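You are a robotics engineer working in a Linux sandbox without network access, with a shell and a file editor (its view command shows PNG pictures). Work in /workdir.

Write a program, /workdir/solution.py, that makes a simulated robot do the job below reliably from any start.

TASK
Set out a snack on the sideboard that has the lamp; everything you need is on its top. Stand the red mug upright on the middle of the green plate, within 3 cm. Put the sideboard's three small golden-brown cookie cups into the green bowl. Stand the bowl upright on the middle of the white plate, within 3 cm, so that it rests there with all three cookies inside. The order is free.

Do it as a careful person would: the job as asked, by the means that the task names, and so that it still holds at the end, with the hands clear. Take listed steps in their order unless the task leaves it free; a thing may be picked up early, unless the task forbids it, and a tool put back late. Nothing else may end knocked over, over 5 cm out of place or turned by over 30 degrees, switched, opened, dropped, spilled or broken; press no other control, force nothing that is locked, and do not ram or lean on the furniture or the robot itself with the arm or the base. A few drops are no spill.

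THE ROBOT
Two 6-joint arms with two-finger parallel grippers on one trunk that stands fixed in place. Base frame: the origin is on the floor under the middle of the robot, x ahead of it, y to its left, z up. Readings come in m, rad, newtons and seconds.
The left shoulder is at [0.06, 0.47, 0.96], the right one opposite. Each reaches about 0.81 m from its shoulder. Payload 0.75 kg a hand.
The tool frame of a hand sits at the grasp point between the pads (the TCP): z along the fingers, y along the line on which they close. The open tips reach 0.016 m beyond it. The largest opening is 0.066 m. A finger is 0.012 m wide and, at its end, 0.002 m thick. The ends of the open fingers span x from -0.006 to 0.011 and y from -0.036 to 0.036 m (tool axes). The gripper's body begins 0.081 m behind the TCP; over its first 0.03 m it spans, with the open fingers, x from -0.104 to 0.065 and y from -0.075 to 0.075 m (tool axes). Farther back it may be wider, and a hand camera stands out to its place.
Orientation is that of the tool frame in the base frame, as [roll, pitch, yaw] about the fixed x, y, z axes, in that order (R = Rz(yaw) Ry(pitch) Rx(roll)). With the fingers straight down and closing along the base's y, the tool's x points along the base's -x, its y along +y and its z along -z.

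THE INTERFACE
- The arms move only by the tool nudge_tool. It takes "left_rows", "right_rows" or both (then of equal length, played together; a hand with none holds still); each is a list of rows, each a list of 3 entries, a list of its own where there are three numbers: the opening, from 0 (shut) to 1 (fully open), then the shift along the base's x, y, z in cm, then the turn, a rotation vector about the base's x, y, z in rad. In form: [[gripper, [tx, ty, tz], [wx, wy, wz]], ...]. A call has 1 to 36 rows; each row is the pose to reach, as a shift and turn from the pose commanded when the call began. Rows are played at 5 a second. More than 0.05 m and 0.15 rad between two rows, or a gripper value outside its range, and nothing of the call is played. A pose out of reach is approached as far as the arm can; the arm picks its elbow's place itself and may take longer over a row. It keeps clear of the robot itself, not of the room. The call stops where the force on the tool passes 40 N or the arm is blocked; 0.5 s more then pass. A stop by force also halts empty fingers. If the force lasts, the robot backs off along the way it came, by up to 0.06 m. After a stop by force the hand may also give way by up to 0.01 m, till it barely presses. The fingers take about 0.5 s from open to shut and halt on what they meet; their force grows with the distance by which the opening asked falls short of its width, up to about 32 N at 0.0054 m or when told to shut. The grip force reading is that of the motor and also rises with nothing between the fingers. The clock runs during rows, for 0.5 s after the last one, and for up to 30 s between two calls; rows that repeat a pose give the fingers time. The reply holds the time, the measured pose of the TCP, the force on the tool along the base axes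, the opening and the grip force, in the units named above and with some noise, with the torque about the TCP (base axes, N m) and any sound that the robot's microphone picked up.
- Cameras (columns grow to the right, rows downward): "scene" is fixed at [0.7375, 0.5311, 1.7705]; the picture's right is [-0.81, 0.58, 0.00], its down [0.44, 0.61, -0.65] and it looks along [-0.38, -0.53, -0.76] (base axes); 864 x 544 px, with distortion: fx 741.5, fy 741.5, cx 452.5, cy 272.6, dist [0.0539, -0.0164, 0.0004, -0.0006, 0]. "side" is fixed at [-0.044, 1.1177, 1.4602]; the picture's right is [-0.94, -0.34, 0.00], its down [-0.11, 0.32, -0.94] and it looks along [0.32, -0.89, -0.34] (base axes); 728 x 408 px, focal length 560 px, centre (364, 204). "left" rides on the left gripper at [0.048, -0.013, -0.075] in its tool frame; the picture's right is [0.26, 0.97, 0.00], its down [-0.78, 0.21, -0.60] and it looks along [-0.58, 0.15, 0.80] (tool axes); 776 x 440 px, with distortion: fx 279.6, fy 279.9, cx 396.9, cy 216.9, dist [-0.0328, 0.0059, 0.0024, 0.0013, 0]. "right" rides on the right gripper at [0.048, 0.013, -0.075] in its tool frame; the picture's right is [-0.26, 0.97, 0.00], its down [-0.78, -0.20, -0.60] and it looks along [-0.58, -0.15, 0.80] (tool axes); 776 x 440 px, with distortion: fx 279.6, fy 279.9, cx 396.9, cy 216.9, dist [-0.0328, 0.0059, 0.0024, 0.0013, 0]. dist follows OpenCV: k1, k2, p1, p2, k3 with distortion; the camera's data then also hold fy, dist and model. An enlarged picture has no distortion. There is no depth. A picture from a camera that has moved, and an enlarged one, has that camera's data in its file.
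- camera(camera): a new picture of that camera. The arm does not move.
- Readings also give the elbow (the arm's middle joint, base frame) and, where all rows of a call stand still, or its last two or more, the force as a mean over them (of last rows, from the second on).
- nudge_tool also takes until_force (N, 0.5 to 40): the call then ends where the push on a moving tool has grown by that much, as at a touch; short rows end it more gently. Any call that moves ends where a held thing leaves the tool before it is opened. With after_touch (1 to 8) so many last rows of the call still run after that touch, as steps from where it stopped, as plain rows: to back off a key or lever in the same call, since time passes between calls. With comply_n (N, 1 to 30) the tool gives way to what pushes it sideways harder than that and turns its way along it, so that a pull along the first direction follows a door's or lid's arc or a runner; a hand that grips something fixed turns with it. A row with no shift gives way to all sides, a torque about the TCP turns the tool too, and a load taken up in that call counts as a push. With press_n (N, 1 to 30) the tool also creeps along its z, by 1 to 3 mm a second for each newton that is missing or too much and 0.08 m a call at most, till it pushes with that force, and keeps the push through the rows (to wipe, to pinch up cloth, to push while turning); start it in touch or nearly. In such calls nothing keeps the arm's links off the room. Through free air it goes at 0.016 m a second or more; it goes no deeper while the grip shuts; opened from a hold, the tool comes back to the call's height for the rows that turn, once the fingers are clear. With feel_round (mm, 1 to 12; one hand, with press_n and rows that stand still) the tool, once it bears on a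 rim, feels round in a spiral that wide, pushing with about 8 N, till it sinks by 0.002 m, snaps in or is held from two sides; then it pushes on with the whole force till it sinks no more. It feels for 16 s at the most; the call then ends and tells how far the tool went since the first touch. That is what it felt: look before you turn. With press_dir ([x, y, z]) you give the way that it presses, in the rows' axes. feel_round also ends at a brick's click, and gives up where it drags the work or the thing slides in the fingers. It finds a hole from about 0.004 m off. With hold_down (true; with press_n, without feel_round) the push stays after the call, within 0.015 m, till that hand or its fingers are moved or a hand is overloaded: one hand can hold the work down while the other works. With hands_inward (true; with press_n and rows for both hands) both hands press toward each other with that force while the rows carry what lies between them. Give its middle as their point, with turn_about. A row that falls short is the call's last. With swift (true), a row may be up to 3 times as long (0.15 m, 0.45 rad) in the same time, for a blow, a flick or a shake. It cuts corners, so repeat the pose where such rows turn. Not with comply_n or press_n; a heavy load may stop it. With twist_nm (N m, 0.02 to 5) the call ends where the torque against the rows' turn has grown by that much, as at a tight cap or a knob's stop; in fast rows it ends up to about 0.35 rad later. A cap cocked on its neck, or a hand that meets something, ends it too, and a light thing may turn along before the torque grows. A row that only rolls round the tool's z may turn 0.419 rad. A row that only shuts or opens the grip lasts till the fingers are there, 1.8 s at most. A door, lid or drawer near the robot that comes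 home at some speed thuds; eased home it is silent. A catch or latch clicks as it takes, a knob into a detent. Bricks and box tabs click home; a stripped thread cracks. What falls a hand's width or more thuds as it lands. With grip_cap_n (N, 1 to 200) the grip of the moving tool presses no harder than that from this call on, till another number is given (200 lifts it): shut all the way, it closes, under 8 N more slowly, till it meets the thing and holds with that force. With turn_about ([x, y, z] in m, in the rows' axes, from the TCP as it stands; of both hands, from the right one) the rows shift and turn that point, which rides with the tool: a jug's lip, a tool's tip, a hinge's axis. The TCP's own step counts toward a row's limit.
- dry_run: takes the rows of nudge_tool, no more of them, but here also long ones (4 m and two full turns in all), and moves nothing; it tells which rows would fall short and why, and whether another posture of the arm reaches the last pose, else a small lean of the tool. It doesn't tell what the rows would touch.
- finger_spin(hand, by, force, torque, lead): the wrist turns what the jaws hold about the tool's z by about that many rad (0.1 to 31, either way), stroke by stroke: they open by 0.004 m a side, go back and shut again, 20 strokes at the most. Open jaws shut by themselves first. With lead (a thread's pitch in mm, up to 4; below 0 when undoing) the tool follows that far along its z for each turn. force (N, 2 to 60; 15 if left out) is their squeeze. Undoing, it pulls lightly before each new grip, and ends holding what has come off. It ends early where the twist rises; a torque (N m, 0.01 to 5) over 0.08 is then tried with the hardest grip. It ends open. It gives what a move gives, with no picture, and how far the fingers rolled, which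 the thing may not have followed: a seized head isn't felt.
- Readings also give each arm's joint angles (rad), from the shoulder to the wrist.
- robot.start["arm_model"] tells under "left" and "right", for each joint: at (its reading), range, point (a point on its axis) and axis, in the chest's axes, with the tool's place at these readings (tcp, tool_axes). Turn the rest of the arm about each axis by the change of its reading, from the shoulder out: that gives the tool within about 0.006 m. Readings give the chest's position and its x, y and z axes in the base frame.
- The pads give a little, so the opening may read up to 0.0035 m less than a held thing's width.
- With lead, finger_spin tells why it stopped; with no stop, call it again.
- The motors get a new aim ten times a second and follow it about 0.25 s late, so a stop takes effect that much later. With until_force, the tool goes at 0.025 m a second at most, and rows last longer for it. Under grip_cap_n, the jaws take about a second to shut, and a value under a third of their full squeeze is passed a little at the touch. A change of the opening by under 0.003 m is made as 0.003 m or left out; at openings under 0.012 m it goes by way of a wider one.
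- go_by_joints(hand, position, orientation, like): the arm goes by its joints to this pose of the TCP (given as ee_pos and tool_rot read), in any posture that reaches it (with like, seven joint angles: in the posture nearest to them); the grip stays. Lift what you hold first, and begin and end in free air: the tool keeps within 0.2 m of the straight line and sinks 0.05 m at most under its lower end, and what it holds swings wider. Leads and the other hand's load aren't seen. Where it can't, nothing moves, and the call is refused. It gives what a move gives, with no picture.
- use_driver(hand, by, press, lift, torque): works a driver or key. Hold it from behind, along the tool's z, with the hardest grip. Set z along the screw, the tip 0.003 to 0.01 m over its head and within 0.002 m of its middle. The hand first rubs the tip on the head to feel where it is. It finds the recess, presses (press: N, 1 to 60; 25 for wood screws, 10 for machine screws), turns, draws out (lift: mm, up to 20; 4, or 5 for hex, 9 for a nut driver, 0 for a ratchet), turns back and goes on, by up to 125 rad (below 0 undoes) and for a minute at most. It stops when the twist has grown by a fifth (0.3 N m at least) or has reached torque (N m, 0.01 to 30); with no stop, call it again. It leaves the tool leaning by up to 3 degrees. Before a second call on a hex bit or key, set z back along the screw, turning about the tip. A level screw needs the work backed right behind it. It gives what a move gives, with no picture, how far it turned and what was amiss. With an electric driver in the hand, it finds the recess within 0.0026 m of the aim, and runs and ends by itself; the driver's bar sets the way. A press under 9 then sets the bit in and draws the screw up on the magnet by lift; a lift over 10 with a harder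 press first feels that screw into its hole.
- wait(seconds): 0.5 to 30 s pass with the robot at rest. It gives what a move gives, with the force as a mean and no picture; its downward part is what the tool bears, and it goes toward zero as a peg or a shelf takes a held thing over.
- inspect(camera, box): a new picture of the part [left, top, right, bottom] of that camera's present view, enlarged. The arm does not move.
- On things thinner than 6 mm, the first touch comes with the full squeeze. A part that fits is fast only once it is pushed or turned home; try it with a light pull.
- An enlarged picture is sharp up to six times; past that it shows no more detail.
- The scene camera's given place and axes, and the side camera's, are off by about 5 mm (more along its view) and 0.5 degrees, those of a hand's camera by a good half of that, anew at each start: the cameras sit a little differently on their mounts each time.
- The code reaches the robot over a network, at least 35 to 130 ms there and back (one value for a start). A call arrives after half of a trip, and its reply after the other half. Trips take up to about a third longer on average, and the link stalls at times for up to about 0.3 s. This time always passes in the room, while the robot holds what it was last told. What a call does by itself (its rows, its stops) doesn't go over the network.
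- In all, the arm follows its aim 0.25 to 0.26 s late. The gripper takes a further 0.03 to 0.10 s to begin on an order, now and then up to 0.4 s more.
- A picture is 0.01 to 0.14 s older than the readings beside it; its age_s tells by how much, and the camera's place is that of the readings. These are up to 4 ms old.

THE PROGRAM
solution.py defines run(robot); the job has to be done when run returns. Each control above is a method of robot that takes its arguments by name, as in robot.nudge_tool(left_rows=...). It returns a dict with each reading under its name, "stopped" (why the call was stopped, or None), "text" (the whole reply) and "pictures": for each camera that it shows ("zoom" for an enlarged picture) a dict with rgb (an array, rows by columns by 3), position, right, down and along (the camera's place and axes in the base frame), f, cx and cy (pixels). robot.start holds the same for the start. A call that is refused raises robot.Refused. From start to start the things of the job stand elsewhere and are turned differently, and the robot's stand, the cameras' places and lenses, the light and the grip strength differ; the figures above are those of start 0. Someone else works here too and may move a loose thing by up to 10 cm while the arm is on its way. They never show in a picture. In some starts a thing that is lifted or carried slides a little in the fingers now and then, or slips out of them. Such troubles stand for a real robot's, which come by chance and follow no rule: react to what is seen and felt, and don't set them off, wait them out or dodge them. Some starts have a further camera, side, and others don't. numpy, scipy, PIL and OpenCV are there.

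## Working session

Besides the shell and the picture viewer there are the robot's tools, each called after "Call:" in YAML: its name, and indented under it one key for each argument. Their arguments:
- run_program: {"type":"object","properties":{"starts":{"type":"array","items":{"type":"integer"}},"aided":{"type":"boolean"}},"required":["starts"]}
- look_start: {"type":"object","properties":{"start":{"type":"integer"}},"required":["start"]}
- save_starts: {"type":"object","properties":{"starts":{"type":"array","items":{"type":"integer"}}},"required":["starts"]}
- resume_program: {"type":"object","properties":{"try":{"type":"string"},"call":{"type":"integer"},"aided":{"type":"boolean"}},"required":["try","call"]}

Start 0 reads:
time_s: 0.0
left_ee_pos: [0.3033, 0.184, 1.1541]
left_tool_rot: [3.133, -0.008, 3.14]
left_contact_force: [0.1, -0.4, 0.4]
left_torque: [0.01, -0.03, -0.04]
left_finger_gap: 0.0661
left_gripper_force: 0.1
left_joint angles: [0.866, 0.124, 0.0, 1.094, 0.002, 1.936, 0.864]
left_elbow: [0.1219, 0.3969, 1.2501]
right_ee_pos: [0.2806, -0.0754, 1.1538]
right_tool_rot: [-3.131, -0.005, 3.141]
right_contact_force: [1.7, 2.3, 3.5]
right_torque: [-0.04, 0.03, 0.03]
right_finger_gap: 0.0661
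right_gripper_force: 0.1
right_joint angles: [1.061, 0.539, 0.0, 0.443, 0.0, 2.173, 1.059]
right_elbow: [0.1599, -0.291, 1.187]
chest position: [-0.0, 0.0001, 0.96]
chest axes: [[1.0, 0.0, 0.0], [0.0, 1.0, 0.0], [0.0, 0.0, 1.0]]
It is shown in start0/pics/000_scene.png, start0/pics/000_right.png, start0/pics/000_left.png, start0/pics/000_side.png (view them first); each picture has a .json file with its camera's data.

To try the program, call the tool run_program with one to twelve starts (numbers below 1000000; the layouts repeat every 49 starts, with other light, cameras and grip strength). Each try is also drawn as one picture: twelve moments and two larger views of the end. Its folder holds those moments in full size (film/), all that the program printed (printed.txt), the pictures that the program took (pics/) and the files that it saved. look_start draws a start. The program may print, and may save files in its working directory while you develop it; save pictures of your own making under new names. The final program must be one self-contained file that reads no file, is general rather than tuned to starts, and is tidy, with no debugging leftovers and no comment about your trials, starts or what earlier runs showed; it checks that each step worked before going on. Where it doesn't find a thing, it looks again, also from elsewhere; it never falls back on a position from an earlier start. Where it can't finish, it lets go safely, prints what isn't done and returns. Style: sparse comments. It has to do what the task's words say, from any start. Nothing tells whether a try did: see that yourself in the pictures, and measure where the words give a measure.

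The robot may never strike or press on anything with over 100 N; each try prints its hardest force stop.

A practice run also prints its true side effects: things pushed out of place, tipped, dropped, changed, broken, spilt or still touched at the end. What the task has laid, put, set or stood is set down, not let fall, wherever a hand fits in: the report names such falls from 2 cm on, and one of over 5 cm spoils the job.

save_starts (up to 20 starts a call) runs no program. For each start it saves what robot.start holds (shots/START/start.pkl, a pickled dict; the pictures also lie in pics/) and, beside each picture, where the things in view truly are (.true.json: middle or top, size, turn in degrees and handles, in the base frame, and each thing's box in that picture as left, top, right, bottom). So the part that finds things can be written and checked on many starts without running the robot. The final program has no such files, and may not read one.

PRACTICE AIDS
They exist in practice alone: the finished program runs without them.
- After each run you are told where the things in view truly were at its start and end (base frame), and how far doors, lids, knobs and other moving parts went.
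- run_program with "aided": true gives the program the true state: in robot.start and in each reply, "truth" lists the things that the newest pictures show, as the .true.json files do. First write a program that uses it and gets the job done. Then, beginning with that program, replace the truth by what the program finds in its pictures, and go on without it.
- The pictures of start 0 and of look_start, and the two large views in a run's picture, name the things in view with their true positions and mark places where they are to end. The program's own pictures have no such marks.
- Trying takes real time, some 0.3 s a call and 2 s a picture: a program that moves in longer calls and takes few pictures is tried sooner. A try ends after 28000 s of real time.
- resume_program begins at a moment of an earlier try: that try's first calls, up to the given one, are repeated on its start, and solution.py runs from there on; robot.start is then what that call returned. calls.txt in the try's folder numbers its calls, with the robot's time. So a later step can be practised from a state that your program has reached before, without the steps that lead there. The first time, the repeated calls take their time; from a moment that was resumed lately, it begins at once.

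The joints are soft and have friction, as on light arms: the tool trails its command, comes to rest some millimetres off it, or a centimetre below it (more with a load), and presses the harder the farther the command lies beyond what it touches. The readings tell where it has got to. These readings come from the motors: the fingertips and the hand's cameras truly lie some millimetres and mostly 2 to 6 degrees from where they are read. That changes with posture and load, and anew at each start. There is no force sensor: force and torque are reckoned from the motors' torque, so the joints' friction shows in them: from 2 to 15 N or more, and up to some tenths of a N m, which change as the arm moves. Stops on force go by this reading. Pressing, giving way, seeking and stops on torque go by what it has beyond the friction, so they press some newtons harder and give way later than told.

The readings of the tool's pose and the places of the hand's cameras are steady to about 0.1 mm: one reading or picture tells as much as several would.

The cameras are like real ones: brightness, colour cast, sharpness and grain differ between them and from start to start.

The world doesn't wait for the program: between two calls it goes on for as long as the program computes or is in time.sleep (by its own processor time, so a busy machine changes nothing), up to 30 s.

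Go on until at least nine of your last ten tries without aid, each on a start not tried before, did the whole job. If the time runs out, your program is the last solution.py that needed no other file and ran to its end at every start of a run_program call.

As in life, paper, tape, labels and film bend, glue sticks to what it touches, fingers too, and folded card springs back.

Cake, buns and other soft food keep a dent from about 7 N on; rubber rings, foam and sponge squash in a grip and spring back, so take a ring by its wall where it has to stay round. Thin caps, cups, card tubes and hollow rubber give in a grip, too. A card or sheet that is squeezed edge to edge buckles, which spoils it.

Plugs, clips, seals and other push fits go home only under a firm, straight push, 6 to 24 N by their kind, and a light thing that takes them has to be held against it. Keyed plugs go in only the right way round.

```bash
cd /workdir; ls -laR . | head -50; cat start0/pics/*.json; nproc; python3 -c "import cv2,scipy,numpy,sys;print(cv2.__version__,scipy.__version__,numpy.__version__,sys.version)"
```

```text
.:
total 16
drwxr-xr-x  4 agent agent 4096 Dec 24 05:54 .
drwxr-xr-x 22 root  root  4096 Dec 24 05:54 ..
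drwxr-xr-x  2 agent agent 4096 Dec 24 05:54 pics
drwxr-xr-x  3 agent agent 4096 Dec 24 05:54 start0

./pics:
total 8
drwxr-xr-x 2 agent agent 4096 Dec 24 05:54 .
drwxr-xr-x 4 agent agent 4096 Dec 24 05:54 ..

./start0:
total 12
drwxr-xr-x 3 agent agent 4096 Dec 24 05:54 .
drwxr-xr-x 4 agent agent 4096 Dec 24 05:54 ..
drwxr-xr-x 2 agent agent 4096 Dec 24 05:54 pics

./start0/pics:
total 2228
drwxr-xr-x 2 agent agent   4096 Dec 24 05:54 .
drwxr-xr-x 3 agent agent   4096 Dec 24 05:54 ..
-rw-r--r-- 1 agent agent    274 Jan  1  1970 000_left.json
-rw-r--r-- 1 agent agent 535024 Jan  1  1970 000_left.png
-rw-r--r-- 1 agent agent    277 Jan  1  1970 000_right.json
-rw-r--r-- 1 agent agent 513112 Jan  1  1970 000_right.png
-rw-r--r-- 1 agent agent    276 Jan  1  1970 000_scene.json
-rw-r--r-- 1 agent agent 715996 Jan  1  1970 000_scene.png
-rw-r--r-- 1 agent agent    198 Jan  1  1970 000_side.json
-rw-r--r-- 1 agent agent 484940 Jan  1  1970 000_side.png
{"position": [0.2555, 0.1707, 1.2285], "right": [-0.2561, 0.9666, 0.0106], "down": [0.7804, 0.2003, 0.5923], "along": [0.5704, 0.16, -0.8057], "f": 279.6, "cx": 396.9, "cy": 216.9, "fy": 279.9, "dist": [-0.0328, 0.0059, 0.0024, 0.0013, 0], "model": "radial", "age_s": 0.043}{"position": [0.2322, -0.0615, 1.2279], "right": [0.2538, 0.9672, -0.0111], "down": [0.7794, -0.1978, 0.5945], "along": [0.5728, -0.1595, -0.804], "f": 279.6, "cx": 396.9, "cy": 216.9, "fy": 279.9, "dist": [-0.0328, 0.0059, 0.0024, 0.0013, 0], "model": "radial", "age_s": 0.02}{"position": [0.7375, 0.5311, 1.7705], "right": [-0.812, 0.5837, 0.0], "down": [0.4418, 0.6145, -0.6536], "along": [-0.3815, -0.5307, -0.7568], "f": 741.5, "cx": 452.5, "cy": 272.6, "fy": 741.5, "dist": [0.0539, -0.0164, 0.0004, -0.0006, 0], "model": "radial", "age_s": 0.096}{"position":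 [-0.044, 1.1177, 1.4602], "right": [-0.9401, -0.3409, 0.0], "down": [-0.1145, 0.3156, -0.942], "along": [0.3211, -0.8855, -0.3357], "f": 560.5, "cx": 364.0, "cy": 204.0, "age_s": 0.074}2
4.12.0 1.16.1 2.3.5 3.13.15 (main, Aug  5 2026, 12:25:43) [GCC 15.3.0]
```

View /workdir/start0/pics/000_scene.png

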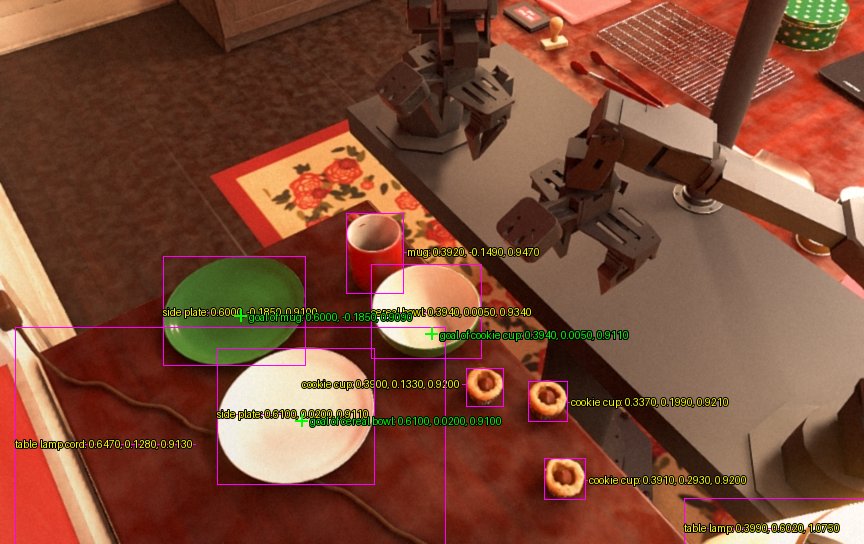

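View /workdir/start0/pics/000_right.png

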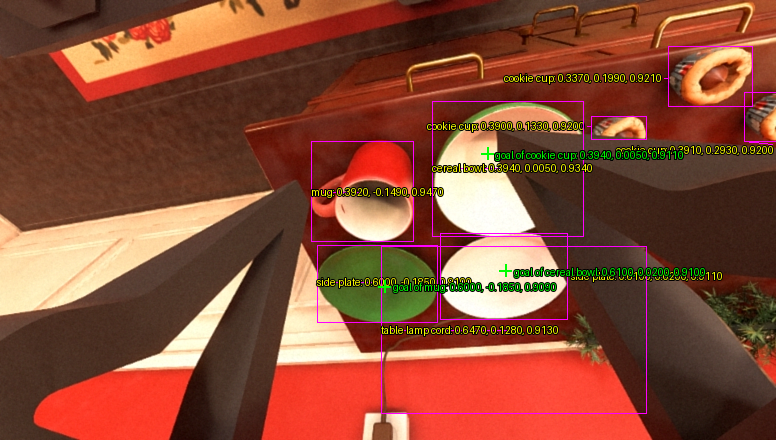

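View /workdir/start0/pics/000_left.png

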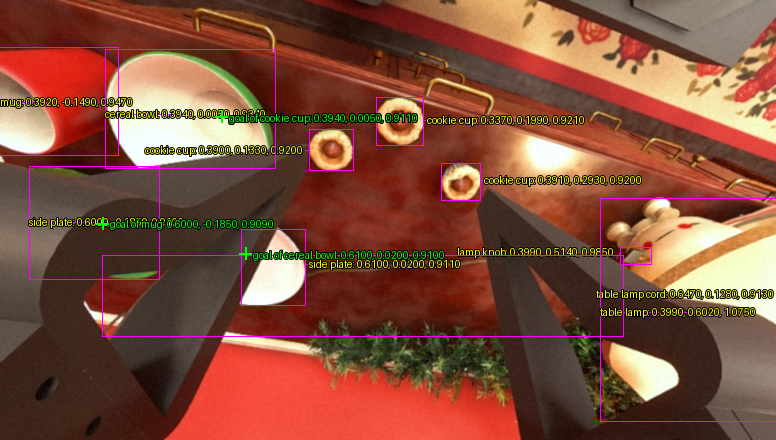

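View /workdir/start0/pics/000_side.png

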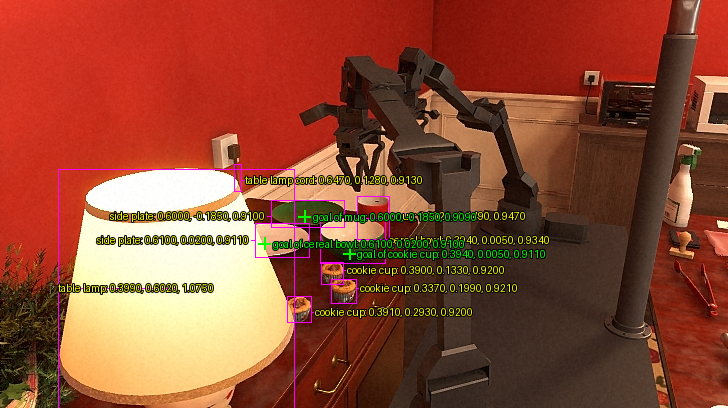

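Call:
save_starts:
  starts: [0,1,2,3,4,5,6,7,8,9,10,11,12,13,14,15,16,17,18,19]

```text
shots/0: start.pkl, pics/000_scene.true.json, pics/000_right.true.json, pics/000_left.true.json, pics/000_side.true.json
shots/1: start.pkl, pics/000_scene.true.json, pics/000_right.true.json, pics/000_left.true.json, pics/000_side.true.json
shots/2: start.pkl, pics/000_scene.true.json, pics/000_right.true.json, pics/000_left.true.json, pics/000_side.true.json
shots/3: start.pkl, pics/000_scene.true.json, pics/000_right.true.json, pics/000_left.true.json, pics/000_side.true.json
shots/4: start.pkl, pics/000_scene.true.json, pics/000_right.true.json, pics/000_left.true.json, pics/000_side.true.json
shots/5: start.pkl, pics/000_scene.true.json, pics/000_right.true.json, pics/000_left.true.json, pics/000_side.true.json
shots/6: start.pkl, pics/000_scene.true.json, pics/000_right.true.json, pics/000_left.true.json, pics/000_side.true.json
shots/7: start.pkl, pics/000_scene.true.json, pics/000_right.true.json, pics/000_left.true.json, pics/000_side.true.json
shots/8: start.pkl, pics/000_scene.true.json, pics/000_right.true.json, pics/000_left.true.json, pics/000_side.true.json
shots/9: start.pkl, pics/000_scene.true.json, pics/000_right.true.json, pics/000_left.true.json, pics/000_side.true.json
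shots/10: start.pkl, pics/000_scene.true.json, pics/000_right.true.json, pics/000_left.true.json, pics/000_side.true.json
shots/11: start.pkl, pics/000_scene.true.json, pics/000_right.true.json, pics/000_left.true.json, pics/000_side.true.json
shots/12: start.pkl, pics/000_scene.true.json, pics/000_right.true.json, pics/000_left.true.json, pics/000_side.true.json
shots/13: start.pkl, pics/000_scene.true.json, pics/000_right.true.json, pics/000_left.true.json, pics/000_side.true.json
shots/14: start.pkl, pics/000_scene.true.json, pics/000_right.true.json, pics/000_left.true.json, pics/000_side.true.json
shots/15: start.pkl, pics/000_scene.true.json, pics/000_right.true.json, pics/000_left.true.json, pics/000_side.true.json
shots/16: start.pkl, pics/000_scene.true.json, pics/000_right.true.json, pics/000_left.true.json, pics/000_side.true.json
shots/17: start.pkl, pics/000_scene.true.json, pics/000_right.true.json, pics/000_left.true.json, pics/000_side.true.json
shots/18: start.pkl, pics/000_scene.true.json, pics/000_right.true.json, pics/000_left.true.json, pics/000_side.true.json
shots/19: start.pkl, pics/000_scene.true.json, pics/000_right.true.json, pics/000_left.true.json, pics/000_side.true.json
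```

```bash
cd /workdir; ls shots/0 shots/0/pics; cat shots/0/pics/000_scene.true.json; echo; python3 -c "
import pickle
s=pickle.load(open('shots/0/start.pkl','rb'))
for k,v in s.items():
    if k=='pictures':
        for c,p in v.items(): print(c,{a:(b if a!='rgb' else b.shape) for a,b in p.items()})
    else: print(k,':',v)
"
```

```text
shots/0:
pics
start.pkl

shots/0/pics:
000_left.json
000_left.png
000_left.true.json
000_right.json
000_right.png
000_right.true.json
000_scene.json
000_scene.png
000_scene.true.json
000_side.json
000_side.png
000_side.true.json
{"time_s": 0.0, "things": [{"name": "mug", "centre": [0.392, -0.149, 0.947], "size": [0.116, 0.078, 0.095], "yaw": -90.0, "tilt": 0, "foot_top_z": [0.9, 0.995], "handles": [[0.392, -0.203, 0.955]], "box": [346, 213, 403, 293]}, {"name": "side plate", "centre": [0.6, -0.185, 0.91], "size": [0.2, 0.197, 0.02], "yaw": -90.0, "tilt": 0, "foot_top_z": [0.9, 0.92], "box": [163, 256, 305, 365]}, {"name": "cookie cup", "centre": [0.39, 0.133, 0.92], "size": [0.048, 0.048, 0.04], "yaw": -96.0, "tilt": 0, "foot_top_z": [0.9, 0.94], "box": [466, 368, 503, 406]}, {"name": "cereal bowl", "centre": [0.394, 0.005, 0.934], "size": [0.15, 0.148, 0.068], "yaw": -174.0, "tilt": 0, "foot_top_z": [0.9, 0.968], "box": [371, 264, 481, 358]}, {"name": "cookie cup", "centre": [0.337, 0.199, 0.921], "size": [0.048, 0.048, 0.042], "yaw": 177.0, "tilt": 0, "foot_top_z": [0.9, 0.942], "box": [528, 381, 567, 421]}, {"name": "cookie cup", "centre": [0.391, 0.293, 0.92], "size": [0.048, 0.048, 0.039], "yaw": 118.0, "tilt": 0, "foot_top_z": [0.9, 0.939], "box": [544, 458, 585, 499]}, {"name": "side plate", "centre": [0.61, 0.02, 0.911], "size": [0.2, 0.197, 0.02], "yaw": -90.0, "tilt": 1, "foot_top_z": [0.899, 0.923], "box": [217, 348, 374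, 484]}, {"name": "lamp knob", "centre": [0.399, 0.514, 0.985], "moves": "turns", "axis": [0.0, -1.0, 0.0], "pivot": [0.399, 0.542, 0.985], "now": 90.0, "shut_open": [0.0, 90.0]}, {"name": "table lamp cord", "centre": [0.647, 0.128, 0.913], "corners": [[0.845, -0.226, 0.966], [0.434, 0.586, 0.93], [0.434, 0.586, 0.93], [0.843, -0.228, 0.938]], "top_z": 1.03, "box": [15, 327, 445, 560]}, {"name": "table lamp", "centre": [0.399, 0.602, 1.075], "size": [0.29, 0.29, 0.35], "yaw": -90.0, "tilt": 0, "foot_top_z": [0.9, 1.25], "box": [684, 498, 908, 560]}]}
stopped : None
text : time_s: 0.0
left_ee_pos: [0.3033, 0.184, 1.1541]
left_tool_rot: [3.133, -0.008, 3.14]
left_contact_force: [0.1, -0.4, 0.4]
left_torque: [0.01, -0.03, -0.04]
left_finger_gap: 0.0661
left_gripper_force: 0.1
left_joint angles: [0.866, 0.124, 0.0, 1.094, 0.002, 1.936, 0.864]
left_elbow: [0.1219, 0.3969, 1.2501]
right_ee_pos: [0.2806, -0.0754, 1.1538]
right_tool_rot: [-3.131, -0.005, 3.141]
right_contact_force: [1.7, 2.3, 3.5]
right_torque: [-0.04, 0.03, 0.03]
right_finger_gap: 0.0661
right_gripper_force: 0.1
right_joint angles: [1.061, 0.539, 0.0, 0.443, 0.0, 2.173, 1.059]
right_elbow: [0.1599, -0.291, 1.187]
chest position: [-0.0, 0.0001, 0.96]
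chest axes: [[1.0, 0.0, 0.0], [0.0, 1.0, 0.0], [0.0, 0.0, 1.0]]
time_s : 0.0
left_ee_pos : [0.3033, 0.184, 1.1541]
left_tool_rot : [3.133, -0.008, 3.14]
left_contact_force : [0.1, -0.4, 0.4]
left_torque : [0.01, -0.03, -0.04]
left_finger_gap : 0.0661
left_gripper_force : 0.1
left_joint angles : [0.866, 0.124, 0.0, 1.094, 0.002, 1.936, 0.864]
left_elbow : [0.1219, 0.3969, 1.2501]
right_ee_pos : [0.2806, -0.0754, 1.1538]
right_tool_rot : [-3.131, -0.005, 3.141]
right_contact_force : [1.7, 2.3, 3.5]
right_torque : [-0.04, 0.03, 0.03]
right_finger_gap : 0.0661
right_gripper_force : 0.1
right_joint angles : [1.061, 0.539, 0.0, 0.443, 0.0, 2.173, 1.059]
right_elbow : [0.1599, -0.291, 1.187]
chest position : [-0.0, 0.0001, 0.96]
chest axes : [[1.0, 0.0, 0.0], [0.0, 1.0, 0.0], [0.0, 0.0, 1.0]]
scene {'position': array([0.7375, 0.5311, 1.7705]), 'right': array([-0.812 ,  0.5837,  0.    ]), 'down': array([ 0.4418,  0.6145, -0.6536]), 'along': array([-0.3815, -0.5307, -0.7568]), 'f': 741.5, 'cx': 452.5, 'cy': 272.6, 'fy': 741.5, 'dist': array([ 0.0539, -0.0164,  0.0004, -0.0006,  0.    ]), 'model': 'radial', 'age_s': 0.096, 'rgb': (544, 864, 3)}
right {'position': array([ 0.2322, -0.0615,  1.2279]), 'right': array([ 0.2538,  0.9672, -0.0111]), 'down': array([ 0.7794, -0.1978,  0.5945]), 'along': array([ 0.5728, -0.1595, -0.804 ]), 'f': 279.6, 'cx': 396.9, 'cy': 216.9, 'fy': 279.9, 'dist': array([-0.0328,  0.0059,  0.0024,  0.0013,  0.    ]), 'model': 'radial', 'age_s': 0.02, 'rgb': (440, 776, 3)}
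left {'position': array([0.2555, 0.1707, 1.2285]), 'right': array([-0.2561,  0.9666,  0.0106]), 'down': array([0.7804, 0.2003, 0.5923]), 'along': array([ 0.5704,  0.16  , -0.8057]), 'f': 279.6, 'cx': 396.9, 'cy': 216.9, 'fy': 279.9, 'dist': array([-0.0328,  0.0059,  0.0024,  0.0013,  0.    ]), 'model': 'radial', 'age_s': 0.043, 'rgb': (440, 776, 3)}
side {'position': array([-0.044 ,  1.1177,  1.4602]), 'right': array([-0.9401, -0.3409,  0.    ]), 'down': array([-0.1145,  0.3156, -0.942 ]), 'along': array([ 0.3211, -0.8855, -0.3357]), 'f': 560.5, 'cx': 364.0, 'cy': 204.0, 'age_s': 0.074, 'rgb': (408, 728, 3)}
arm_model : {'left': {'at': [0.86551, 0.12479, 0.0, 1.09362, 0.00175, 1.93522, 0.86411], 'range': [[-3.05433, 3.05433], [-1.81514, 1.22173], [0.0, 0.0], [0.03491, 3.10669], [-3.05433, 3.05433], [-1.8326, 2.19911], [-3.05433, 3.05433]], 'point': [[0.06, 0.47, -0.048], [0.06, 0.47, 0.0], [0.06, 0.47, 0.0], [0.1225, 0.3966, 0.2903], [0.2442, 0.2537, 0.3593], [0.305, 0.1822, 0.3938], [0.3041, 0.1831, 0.2891]], 'axis': [[0.0, 0.0, -1.0], [0.7614, 0.6482, 0.0], [0.0, 0.0, 0.0], [0.7614, 0.6482, 0.0], [-0.6084, 0.7146, -0.3452], [0.7618, 0.6478, -0.0016], [0.009, -0.0081, 0.9999]], 'slides': [False, False, False, False, False, False, False], 'tcp': [0.3033, 0.1838, 0.1941], 'tool_axes': [[-1.0, 0.0012, 0.0082], [0.0013, 1.0, 0.0081], [-0.0082, 0.0081, -0.9999]]}, 'right': {'at': [1.06099, 0.53878, 0.0, 0.44314, 0.00035, 2.17224, 1.05941], 'range': [[-3.05433, 3.05433], [-1.81514, 1.22173], [0.0, 0.0], [0.03491, 3.10669], [-3.05433, 3.05433], [-1.8326, 2.19911], [-3.05433, 3.05433]], 'point': [[0.06, -0.47, -0.0481], [0.06, -0.47, 0.0], [0.06, -0.47, 0.0], [0.1601, -0.291, 0.2269], [0.2412, -0.1459, 0.338], [0.2818, -0.0733, 0.3936], [0.2812, -0.0744, 0.2888]], 'axis': [[0.0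, 0.0, 1.0], [-0.8728, 0.4881, 0.0], [0.0, 0.0, 0.0], [-0.8728, 0.4881, 0.0], [0.4058, 0.7258, 0.5555], [-0.8729, 0.4879, 0.0002], [-0.0063, -0.0107, -0.9999]], 'slides': [False, False, False, False, False, False, False], 'tcp': [0.2806, -0.0755, 0.1939], 'tool_axes': [[-1.0, -0.0008, 0.0055], [-0.0009, 0.9999, -0.0107], [-0.0055, -0.0107, -0.9999]]}}
```

Call:
save_starts:
  starts: [20,21,22,23,24,25,26,27,28,29,30,31,32,33,34,35,36,37,38,39]

```text
shots/20: start.pkl, pics/000_scene.true.json, pics/000_right.true.json, pics/000_left.true.json, pics/000_side.true.json
shots/21: start.pkl, pics/000_scene.true.json, pics/000_right.true.json, pics/000_left.true.json, pics/000_side.true.json
shots/22: start.pkl, pics/000_scene.true.json, pics/000_right.true.json, pics/000_left.true.json, pics/000_side.true.json
shots/23: start.pkl, pics/000_scene.true.json, pics/000_right.true.json, pics/000_left.true.json, pics/000_side.true.json
shots/24: start.pkl, pics/000_scene.true.json, pics/000_right.true.json, pics/000_left.true.json, pics/000_side.true.json
shots/25: start.pkl, pics/000_scene.true.json, pics/000_right.true.json, pics/000_left.true.json, pics/000_side.true.json
shots/26: start.pkl, pics/000_scene.true.json, pics/000_right.true.json, pics/000_left.true.json, pics/000_side.true.json
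shots/27: start.pkl, pics/000_scene.true.json, pics/000_right.true.json, pics/000_left.true.json, pics/000_side.true.json
shots/28: start.pkl, pics/000_scene.true.json, pics/000_right.true.json, pics/000_left.true.json, pics/000_side.true.json
shots/29: start.pkl, pics/000_scene.true.json, pics/000_right.true.json, pics/000_left.true.json, pics/000_side.true.json
shots/30: start.pkl, pics/000_scene.true.json, pics/000_right.true.json, pics/000_left.true.json, pics/000_side.true.json
shots/31: start.pkl, pics/000_scene.true.json, pics/000_right.true.json, pics/000_left.true.json, pics/000_side.true.json
shots/32: start.pkl, pics/000_scene.true.json, pics/000_right.true.json, pics/000_left.true.json, pics/000_side.true.json
shots/33: start.pkl, pics/000_scene.true.json, pics/000_right.true.json, pics/000_left.true.json, pics/000_side.true.json
shots/34: start.pkl, pics/000_scene.true.json, pics/000_right.true.json, pics/000_left.true.json, pics/000_side.true.json
shots/35: start.pkl, pics/000_scene.true.json, pics/000_right.true.json, pics/000_left.true.json, pics/000_side.true.json
shots/36: start.pkl, pics/000_scene.true.json, pics/000_right.true.json, pics/000_left.true.json, pics/000_side.true.json
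shots/37: start.pkl, pics/000_scene.true.json, pics/000_right.true.json, pics/000_left.true.json, pics/000_side.true.json
shots/38: start.pkl, pics/000_scene.true.json, pics/000_right.true.json, pics/000_left.true.json, pics/000_side.true.json
shots/39: start.pkl, pics/000_scene.true.json, pics/000_right.true.json, pics/000_left.true.json, pics/000_side.true.json
```

```bash
cd /workdir; mkdir -p dev; cat > dev/sheet.py <<'E'
import pickle,sys,cv2,numpy as np
def sheet(ids,cam,out,cols=4,sc=0.5):
    ims=[]
    for i in ids:
        s=pickle.load(open(f'shots/{i}/start.pkl','rb'))
        if cam not in s['pictures']: continue
        im=s['pictures'][cam]['rgb'][:,:,::-1].copy()
        im=cv2.resize(im,(int(864*sc),int(544*sc)),interpolation=cv2.INTER_AREA)
        cv2.putText(im,str(i),(5,20),0,0.7,(0,255,255),2)
        ims.append(im)
    while len(ims)%cols: ims.append(ims[0]*0)
    cv2.imwrite(out,np.vstack([np.hstack(ims[i:i+cols]) for i in range(0,len(ims),cols)]))
if __name__=='__main__':
    sheet(range(0,20),'scene','dev/s0.png')
    sheet(range(20,40),'scene','dev/s1.png')
E
python3 dev/sheet.py
python3 - <<'E'
import json,pickle
import numpy as np
for i in range(40):
    s=pickle.load(open(f'/workdir/shots/{i}/start.pkl','rb'))
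    th={}
    T=[]
    for c in s['pictures']:
        for t in json.load(open(f'/workdir/shots/{i}/pics/000_{c}.true.json'))['things']:
            k=(t['name'],tuple(t['centre']))
            if k not in th: th[k]=t
    print(i,list(s['pictures']),s['pictures']['scene']['position'],s['pictures']['scene']['rgb'].shape, s['left_ee_pos'],s['right_ee_pos'])
    print('    ',' | '.join(f"{t['name'][:6]} {t['centre']} {t.get('yaw','') if t['name']=='mug' else ''}" for t in sorted(th.values(),key=lambda t:t['name']) if 'cord' not in t['name'] and 'knob' not in t['name']))
E
```

```text
0 ['scene', 'right', 'left', 'side'] [0.7375 0.5311 1.7705] (544, 864, 3) [0.3033, 0.184, 1.1541] [0.2806, -0.0754, 1.1538]
     cereal [0.394, 0.005, 0.934]  | cookie [0.39, 0.133, 0.92]  | cookie [0.337, 0.199, 0.921]  | cookie [0.391, 0.293, 0.92]  | mug [0.392, -0.149, 0.947] -90.0 | side p [0.6, -0.185, 0.91]  | side p [0.61, 0.02, 0.911]  | table  [0.399, 0.602, 1.075] 
1 ['scene', 'right', 'left', 'side'] [0.7326 0.6685 2.0714] (544, 864, 3) [0.264, 0.1214, 1.1537] [0.2753, -0.091, 1.1541]
     cereal [0.43, 0.0, 0.934]  | cookie [0.394, 0.133, 0.92]  | cookie [0.465, 0.121, 0.921]  | cookie [0.387, 0.225, 0.92]  | mug [0.396, -0.159, 0.947] -90.0 | side p [0.6, -0.185, 0.91]  | side p [0.61, 0.02, 0.911] 
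2 ['scene', 'right', 'left', 'side'] [ 0.6802 -1.345   1.9232] (544, 864, 3) [0.2837, 0.2128, 1.1551] [0.2803, -0.0754, 1.1536]
     cereal [0.353, 0.041, 0.934]  | cookie [0.292, 0.172, 0.92]  | cookie [0.401, 0.197, 0.921]  | cookie [0.328, 0.359, 0.92]  | mug [0.351, -0.195, 0.947] -90.0 | right  [0.472, 0.016, 0.761]  | side p [0.551, -0.153, 0.91]  | side p [0.56, 0.07, 0.911] 
3 ['scene', 'right', 'left', 'side'] [0.6673 0.638  1.665 ] (544, 864, 3) [0.3033, 0.1841, 1.1547] [0.3007, -0.4701, 1.1582]
     cereal [0.335, 0.013, 0.934]  | cookie [0.342, 0.184, 0.92]  | cookie [0.39, 0.288, 0.921]  | cookie [0.346, 0.377, 0.92]  | mug [0.376, -0.187, 0.947] -90.0 | side p [0.55, -0.135, 0.91]  | side p [0.56, 0.07, 0.911] 
4 ['scene', 'right', 'left', 'side'] [ 8.0000e-04 -5.8190e-01  1.7207e+00] (544, 864, 3) [0.2589, 0.1319, 1.1547] [0.3002, -0.4705, 1.1588]
     cereal [0.389, -0.004, 0.934]  | cookie [0.354, 0.127, 0.92]  | cookie [0.464, 0.163, 0.921]  | cookie [0.396, 0.333, 0.92]  | mug [0.388, -0.242, 0.947] -90.0 | side p [0.6, -0.185, 0.91]  | side p [0.61, 0.02, 0.911] 
5 ['scene', 'right', 'left', 'side'] [ 0.6202 -0.556   1.8134] (544, 864, 3) [0.3072, 0.1772, 1.1545] [0.3004, -0.47, 1.1579]
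     cereal [0.38, 0.05, 0.934]  | cookie [0.308, 0.179, 0.92]  | cookie [0.401, 0.176, 0.921]  | cookie [0.343, 0.359, 0.92]  | mug [0.324, -0.122, 0.947] -90.0 | side p [0.51, -0.148, 0.91]  | side p [0.56, 0.07, 0.911] 
6 ['scene', 'right', 'left', 'side'] [0.5147 0.8831 1.8799] (544, 864, 3) [0.2625, 0.1246, 1.1543] [0.3007, -0.4702, 1.1584]
     cereal [0.386, 0.034, 0.934]  | cookie [0.351, 0.177, 0.92]  | cookie [0.426, 0.164, 0.921]  | cookie [0.367, 0.274, 0.92]  | mug [0.382, -0.18, 0.947] -90.0 | side p [0.6, -0.135, 0.91]  | side p [0.61, 0.07, 0.911] 
7 ['scene', 'right', 'left', 'side'] [0.6756 0.4805 1.7921] (544, 864, 3) [0.304, 0.1823, 1.1542] [0.2774, -0.0853, 1.1533]
     cereal [0.38, 0.05, 0.934]  | cookie [0.301, 0.174, 0.92]  | cookie [0.394, 0.168, 0.921]  | cookie [0.308, 0.266, 0.92]  | mug [0.395, -0.172, 0.947] -90.0 | side p [0.55, -0.135, 0.91]  | side p [0.56, 0.07, 0.911] 
8 ['scene', 'right', 'left', 'side'] [ 0.381  -0.6561  1.6446] (544, 864, 3) [0.2788, 0.2192, 1.1552] [0.2804, -0.0757, 1.1538]
     cereal [0.318, 0.033, 0.934]  | cookie [0.288, 0.167, 0.92]  | cookie [0.424, 0.217, 0.921]  | cookie [0.315, 0.309, 0.92]  | mug [0.366, -0.157, 0.947] -90.0 | right  [0.472, 0.016, 0.761]  | side p [0.55, -0.135, 0.91]  | side p [0.56, 0.07, 0.911] 
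9 ['scene', 'right', 'left', 'side'] [0.7094 0.6366 2.06  ] (544, 864, 3) [0.2859, 0.2098, 1.1552] [0.3006, -0.4701, 1.1583]
     cereal [0.38, 0.05, 0.934]  | cookie [0.291, 0.189, 0.92]  | cookie [0.378, 0.238, 0.921]  | cookie [0.299, 0.293, 0.92]  | mug [0.397, -0.116, 0.947] -90.0 | side p [0.55, -0.135, 0.91]  | side p [0.56, 0.07, 0.911] 
10 ['scene', 'right', 'left', 'side'] [0.6954 0.7196 1.6405] (544, 864, 3) [0.2797, 0.218, 1.1557] [0.275, -0.0926, 1.1536]
     cereal [0.349, 0.043, 0.934]  | cookie [0.329, 0.174, 0.92]  | cookie [0.423, 0.161, 0.921]  | cookie [0.343, 0.35, 0.92]  | mug [0.351, -0.156, 0.947] -90.0 | side p [0.55, -0.135, 0.91]  | side p [0.56, 0.07, 0.911] 
11 ['scene', 'right', 'left', 'side'] [-0.1669  0.4027  1.5806] (544, 864, 3) [0.3009, 0.1873, 1.1552] [0.3004, -0.4701, 1.1583]
     cereal [0.38, 0.05, 0.934]  | cookie [0.328, 0.181, 0.92]  | cookie [0.418, 0.169, 0.921]  | cookie [0.349, 0.272, 0.92]  | mug [0.348, -0.111, 0.947] -90.0 | side p [0.55, -0.135, 0.91]  | side p [0.56, 0.07, 0.911] 
12 ['scene', 'right', 'left', 'side'] [ 0.6055 -0.5647  1.718 ] (544, 864, 3) [0.2958, 0.195, 1.1544] [0.2801, -0.0752, 1.1538]
     cereal [0.38, 0.05, 0.934]  | cookie [0.302, 0.169, 0.92]  | cookie [0.415, 0.173, 0.921]  | cookie [0.352, 0.37, 0.92]  | mug [0.324, -0.103, 0.947] -90.0 | right  [0.472, 0.016, 0.761]  | side p [0.539, -0.156, 0.91]  | side p [0.56, 0.07, 0.911] 
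13 ['scene', 'right', 'left', 'side'] [-0.0225 -0.6001  1.7145] (544, 864, 3) [0.3017, 0.1866, 1.1553] [0.3003, -0.4706, 1.1584]
     cereal [0.38, 0.05, 0.934]  | cookie [0.304, 0.181, 0.92]  | cookie [0.428, 0.207, 0.921]  | cookie [0.332, 0.362, 0.92]  | mug [0.299, -0.138, 0.947] -90.0 | side p [0.55, -0.135, 0.91]  | side p [0.56, 0.07, 0.911] 
14 ['scene', 'right', 'left', 'side'] [0.5812 0.7117 1.6939] (544, 864, 3) [0.2883, 0.3549, 1.1992] [0.3005, -0.4694, 1.1583]
     cereal [0.328, 0.121, 0.934]  | cookie [0.327, 0.275, 0.92]  | cookie [0.391, 0.421, 0.921]  | cookie [0.306, 0.43, 0.92]  | mug [0.4, -0.046, 0.947] -90.0 | side p [0.55, -0.035, 0.91]  | side p [0.56, 0.17, 0.911]  | table  [0.349, 0.752, 1.075] 
15 ['scene', 'right', 'left', 'side'] [ 0.6269 -0.6078  1.7729] (544, 864, 3) [0.2983, 0.1922, 1.1553] [0.3005, -0.4698, 1.1582]
     cereal [0.319, 0.054, 0.934]  | cookie [0.331, 0.178, 0.92]  | cookie [0.42, 0.288, 0.921]  | cookie [0.339, 0.376, 0.92]  | mug [0.332, -0.116, 0.947] -90.0 | side p [0.55, -0.135, 0.91]  | side p [0.56, 0.07, 0.911] 
16 ['scene', 'right', 'left', 'side'] [ 0.6116 -0.7235  2.089 ] (544, 864, 3) [0.3083, 0.1749, 1.1547] [0.2673, -0.1135, 1.1547]
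     cereal [0.403, -0.011, 0.934]  | cookie [0.352, 0.121, 0.92]  | cookie [0.431, 0.127, 0.921]  | cookie [0.389, 0.199, 0.92]  | mug [0.371, -0.184, 0.947] -90.0 | side p [0.6, -0.185, 0.91]  | side p [0.61, 0.02, 0.911] 
17 ['scene', 'right', 'left', 'side'] [ 0.6295 -0.6095  1.6442] (544, 864, 3) [0.2559, 0.1367, 1.155] [0.2813, -0.0723, 1.1531]
     cereal [0.341, 0.016, 0.934]  | cookie [0.304, 0.18, 0.92]  | cookie [0.41, 0.18, 0.921]  | cookie [0.34, 0.27, 0.92]  | mug [0.309, -0.175, 0.947] -90.0 | right  [0.472, 0.016, 0.761]  | side p [0.55, -0.135, 0.91]  | side p [0.56, 0.07, 0.911] 
18 ['scene', 'right', 'left', 'side'] [ 0.252  -0.7181  1.548 ] (544, 864, 3) [0.278, 0.2203, 1.1554] [0.2787, -0.0817, 1.1536]
     cereal [0.329, 0.023, 0.934]  | cookie [0.315, 0.174, 0.92]  | cookie [0.409, 0.166, 0.921]  | cookie [0.349, 0.356, 0.92]  | mug [0.291, -0.155, 0.947] -90.0 | side p [0.55, -0.135, 0.91]  | side p [0.56, 0.07, 0.911] 
19 ['scene', 'right', 'left', 'side'] [0.6714 0.6598 1.6439] (544, 864, 3) [0.3088, 0.1745, 1.1542] [0.2782, -0.0835, 1.154]
     cereal [0.335, 0.036, 0.934]  | cookie [0.302, 0.179, 0.92]  | cookie [0.42, 0.22, 0.921]  | cookie [0.344, 0.295, 0.92]  | mug [0.352, -0.193, 0.947] -90.0 | right  [0.472, 0.016, 0.761]  | side p [0.55, -0.135, 0.91]  | side p [0.56, 0.07, 0.911] 
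20 ['scene', 'right', 'left', 'side'] [ 0.5345 -0.674   1.6636] (544, 864, 3) [0.273, 0.1008, 1.1544] [0.2589, -0.1302, 1.1546]
     cereal [0.389, -0.052, 0.934]  | cookie [0.341, 0.128, 0.92]  | cookie [0.468, 0.188, 0.921]  | cookie [0.389, 0.275, 0.92]  | mug [0.41, -0.233, 0.947] -90.0 | side p [0.6, -0.185, 0.91]  | side p [0.61, 0.02, 0.911] 
21 ['scene', 'right', 'left', 'side'] [0.4133 0.5545 1.8109] (544, 864, 3) [0.2985, 0.1921, 1.1544] [0.3001, -0.4696, 1.1583]
     cereal [0.43, 0.1, 0.934]  | cookie [0.363, 0.23, 0.92]  | cookie [0.438, 0.23, 0.921]  | cookie [0.365, 0.368, 0.92]  | mug [0.423, -0.083, 0.947] -90.0 | side p [0.6, -0.085, 0.91]  | side p [0.61, 0.12, 0.911] 
22 ['scene', 'right', 'left', 'side'] [ 0.5012 -0.7652  1.5942] (544, 864, 3) [0.3108, 0.1704, 1.155] [0.2632, -0.1221, 1.1542]
     cereal [0.43, 0.0, 0.934]  | cookie [0.376, 0.165, 0.92]  | cookie [0.443, 0.131, 0.921]  | cookie [0.336, 0.281, 0.92]  | mug [0.366, -0.188, 0.947] -90.0 | side p [0.604, -0.203, 0.91]  | side p [0.61, 0.02, 0.911] 
23 ['scene', 'right', 'left', 'side'] [ 0.6881 -0.6533  1.7027] (544, 864, 3) [0.3084, 0.1737, 1.1557] [0.3007, -0.4701, 1.1584]
     cereal [0.355, 0.001, 0.934]  | cookie [0.298, 0.132, 0.92]  | cookie [0.416, 0.292, 0.921]  | cookie [0.321, 0.345, 0.92]  | mug [0.342, -0.16, 0.947] -90.0 | side p [0.55, -0.135, 0.91]  | side p [0.56, 0.07, 0.911] 
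24 ['scene', 'right', 'left', 'side'] [0.3687 0.6588 1.592 ] (544, 864, 3) [0.2939, 0.1987, 1.1786] [0.3006, -0.4701, 1.1582]
     cereal [0.342, 0.023, 0.934]  | cookie [0.343, 0.173, 0.92]  | cookie [0.417, 0.223, 0.921]  | cookie [0.355, 0.301, 0.92]  | mug [0.313, -0.198, 0.947] -90.0 | side p [0.55, -0.135, 0.91]  | side p [0.56, 0.07, 0.911] 
25 ['scene', 'right', 'left', 'side'] [ 0.7393 -0.7193  1.5337] (544, 864, 3) [0.2672, 0.1126, 1.1545] [0.2657, -0.1156, 1.1545]
     cereal [0.391, -0.033, 0.934]  | cookie [0.347, 0.115, 0.92]  | cookie [0.427, 0.116, 0.921]  | cookie [0.346, 0.217, 0.92]  | mug [0.389, -0.247, 0.947] -90.0 | side p [0.6, -0.185, 0.91]  | side p [0.61, 0.02, 0.911] 
26 ['scene', 'right', 'left', 'side'] [ 0.5568 -0.6795  1.5674] (544, 864, 3) [0.2922, 0.2009, 1.1548] [0.2803, -0.0759, 1.1538]
     cereal [0.327, 0.013, 0.934]  | cookie [0.285, 0.198, 0.92]  | cookie [0.398, 0.253, 0.921]  | cookie [0.306, 0.377, 0.92]  | mug [0.317, -0.181, 0.947] -90.0 | right  [0.472, 0.016, 0.761]  | side p [0.55, -0.135, 0.91]  | side p [0.56, 0.07, 0.911] 
27 ['scene', 'right', 'left', 'side'] [ 0.5388 -0.6232  1.7768] (544, 864, 3) [0.2908, 0.2029, 1.1551] [0.3002, -0.4698, 1.1581]
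     cereal [0.347, 0.02, 0.934]  | cookie [0.338, 0.172, 0.92]  | cookie [0.412, 0.228, 0.921]  | cookie [0.31, 0.245, 0.92]  | mug [0.292, -0.169, 0.947] -90.0 | side p [0.55, -0.135, 0.91]  | side p [0.56, 0.07, 0.911] 
28 ['scene', 'right', 'left', 'side'] [0.4463 0.5063 1.8271] (544, 864, 3) [0.2553, 0.1382, 1.1551] [0.2712, -0.103, 1.1541]
     cereal [0.43, 0.0, 0.934]  | cookie [0.344, 0.119, 0.92]  | cookie [0.451, 0.116, 0.921]  | cookie [0.337, 0.242, 0.92]  | mug [0.43, -0.245, 0.947] -90.0 | side p [0.6, -0.185, 0.91]  | side p [0.61, 0.02, 0.911] 
29 ['scene', 'right', 'left', 'side'] [0.6129 0.6233 1.6998] (544, 864, 3) [0.2954, 0.1959, 1.1557] [0.3007, -0.4701, 1.1581]
     cereal [0.43, 0.1, 0.934]  | cookie [0.344, 0.222, 0.92]  | cookie [0.437, 0.214, 0.921]  | cookie [0.388, 0.361, 0.92]  | mug [0.355, -0.052, 0.947] -90.0 | side p [0.6, -0.085, 0.91]  | side p [0.61, 0.12, 0.911] 
30 ['scene', 'right', 'left', 'side'] [0.4806 0.5314 1.8058] (544, 864, 3) [0.2697, 0.1076, 1.1546] [0.2749, -0.0945, 1.1538]
     cereal [0.389, -0.022, 0.934]  | cookie [0.338, 0.113, 0.92]  | cookie [0.466, 0.22, 0.921]  | cookie [0.363, 0.241, 0.92]  | mug [0.37, -0.217, 0.947] -90.0 | side p [0.6, -0.185, 0.91]  | side p [0.61, 0.02, 0.911] 
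31 ['scene', 'right', 'left', 'side'] [ 0.7061 -0.5966  1.7291] (544, 864, 3) [0.3036, 0.1823, 1.1552] [0.3009, -0.4702, 1.1585]
     cereal [0.38, 0.05, 0.934]  | cookie [0.338, 0.174, 0.92]  | cookie [0.417, 0.243, 0.921]  | cookie [0.344, 0.276, 0.92]  | mug [0.336, -0.142, 0.947] -90.0 | side p [0.55, -0.135, 0.91]  | side p [0.56, 0.07, 0.911] 
32 ['scene', 'right', 'left', 'side'] [ 0.5899 -0.6655  1.7399] (544, 864, 3) [0.2566, 0.1364, 1.1545] [0.3004, -0.4703, 1.1587]
     cereal [0.323, 0.0, 0.934]  | cookie [0.32, 0.17, 0.92]  | cookie [0.409, 0.228, 0.921]  | cookie [0.314, 0.234, 0.92]  | mug [0.343, -0.162, 0.947] -90.0 | side p [0.55, -0.135, 0.91]  | side p [0.56, 0.07, 0.911] 
33 ['scene', 'right', 'left', 'side'] [0.6039 0.6927 1.6597] (544, 864, 3) [0.2612, 0.1269, 1.1549] [0.2683, -0.111, 1.1543]
     cereal [0.371, -0.036, 0.934]  | cookie [0.378, 0.109, 0.92]  | cookie [0.427, 0.202, 0.921]  | cookie [0.384, 0.282, 0.92]  | mug [0.382, -0.202, 0.947] -90.0 | side p [0.6, -0.185, 0.91]  | side p [0.61, 0.02, 0.911] 
34 ['scene', 'right', 'left', 'side'] [0.5303 0.7821 1.6218] (544, 864, 3) [0.2835, 0.2133, 1.1553] [0.2806, -0.0753, 1.1541]
     cereal [0.38, 0.05, 0.934]  | cookie [0.29, 0.176, 0.92]  | cookie [0.373, 0.17, 0.921]  | cookie [0.292, 0.331, 0.92]  | mug [0.305, -0.161, 0.947] -90.0 | right  [0.472, 0.016, 0.761]  | side p [0.55, -0.135, 0.91]  | side p [0.56, 0.07, 0.911] 
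35 ['scene', 'right', 'left', 'side'] [ 0.6128 -0.5483  1.7203] (544, 864, 3) [0.3038, 0.1829, 1.1549] [0.2759, -0.091, 1.1538]
     cereal [0.358, 0.011, 0.934]  | cookie [0.299, 0.173, 0.92]  | cookie [0.378, 0.193, 0.921]  | cookie [0.315, 0.272, 0.92]  | mug [0.296, -0.171, 0.947] -90.0 | side p [0.55, -0.135, 0.91]  | side p [0.56, 0.07, 0.911] 
36 ['scene', 'right', 'left', 'side'] [ 0.7639 -0.5944  1.6713] (544, 864, 3) [0.3061, 0.1791, 1.1549] [0.265, -0.1181, 1.1542]
     cereal [0.43, 0.0, 0.934]  | cookie [0.396, 0.125, 0.92]  | cookie [0.469, 0.181, 0.921]  | cookie [0.339, 0.293, 0.92]  | mug [0.345, -0.165, 0.947] -90.0 | side p [0.6, -0.185, 0.91]  | side p [0.61, 0.02, 0.911]  | table  [0.399, 0.602, 1.075] 
37 ['scene', 'right', 'left', 'side'] [0.7125 0.4885 1.7187] (544, 864, 3) [0.298, 0.1927, 1.1546] [0.3004, -0.47, 1.1585]
     cereal [0.357, 0.019, 0.934]  | cookie [0.287, 0.171, 0.92]  | cookie [0.384, 0.24, 0.921]  | cookie [0.326, 0.322, 0.92]  | mug [0.298, -0.191, 0.947] -90.0 | side p [0.55, -0.135, 0.91]  | side p [0.56, 0.07, 0.911] 
38 ['scene', 'right', 'left', 'side'] [-0.2928  0.2895  1.7253] (544, 864, 3) [0.3133, 0.2782, 1.1557] [0.3007, -0.4699, 1.1583]
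     cereal [0.349, 0.133, 0.934]  | cookie [0.291, 0.271, 0.92]  | cookie [0.392, 0.375, 0.921]  | cookie [0.317, 0.445, 0.92]  | mug [0.311, -0.095, 0.947] -90.0 | side p [0.55, -0.035, 0.91]  | side p [0.56, 0.17, 0.911] 
39 ['scene', 'right', 'left', 'side'] [ 0.66   -0.9172  1.8266] (544, 864, 3) [0.2992, 0.1903, 1.1548] [0.2747, -0.0931, 1.154]
     cereal [0.347, 0.034, 0.934]  | cookie [0.331, 0.18, 0.92]  | cookie [0.415, 0.248, 0.921]  | cookie [0.323, 0.258, 0.92]  | mug [0.397, -0.195, 0.947] -90.0 | side p [0.55, -0.135, 0.91]  | side p [0.56, 0.07, 0.911] 
```

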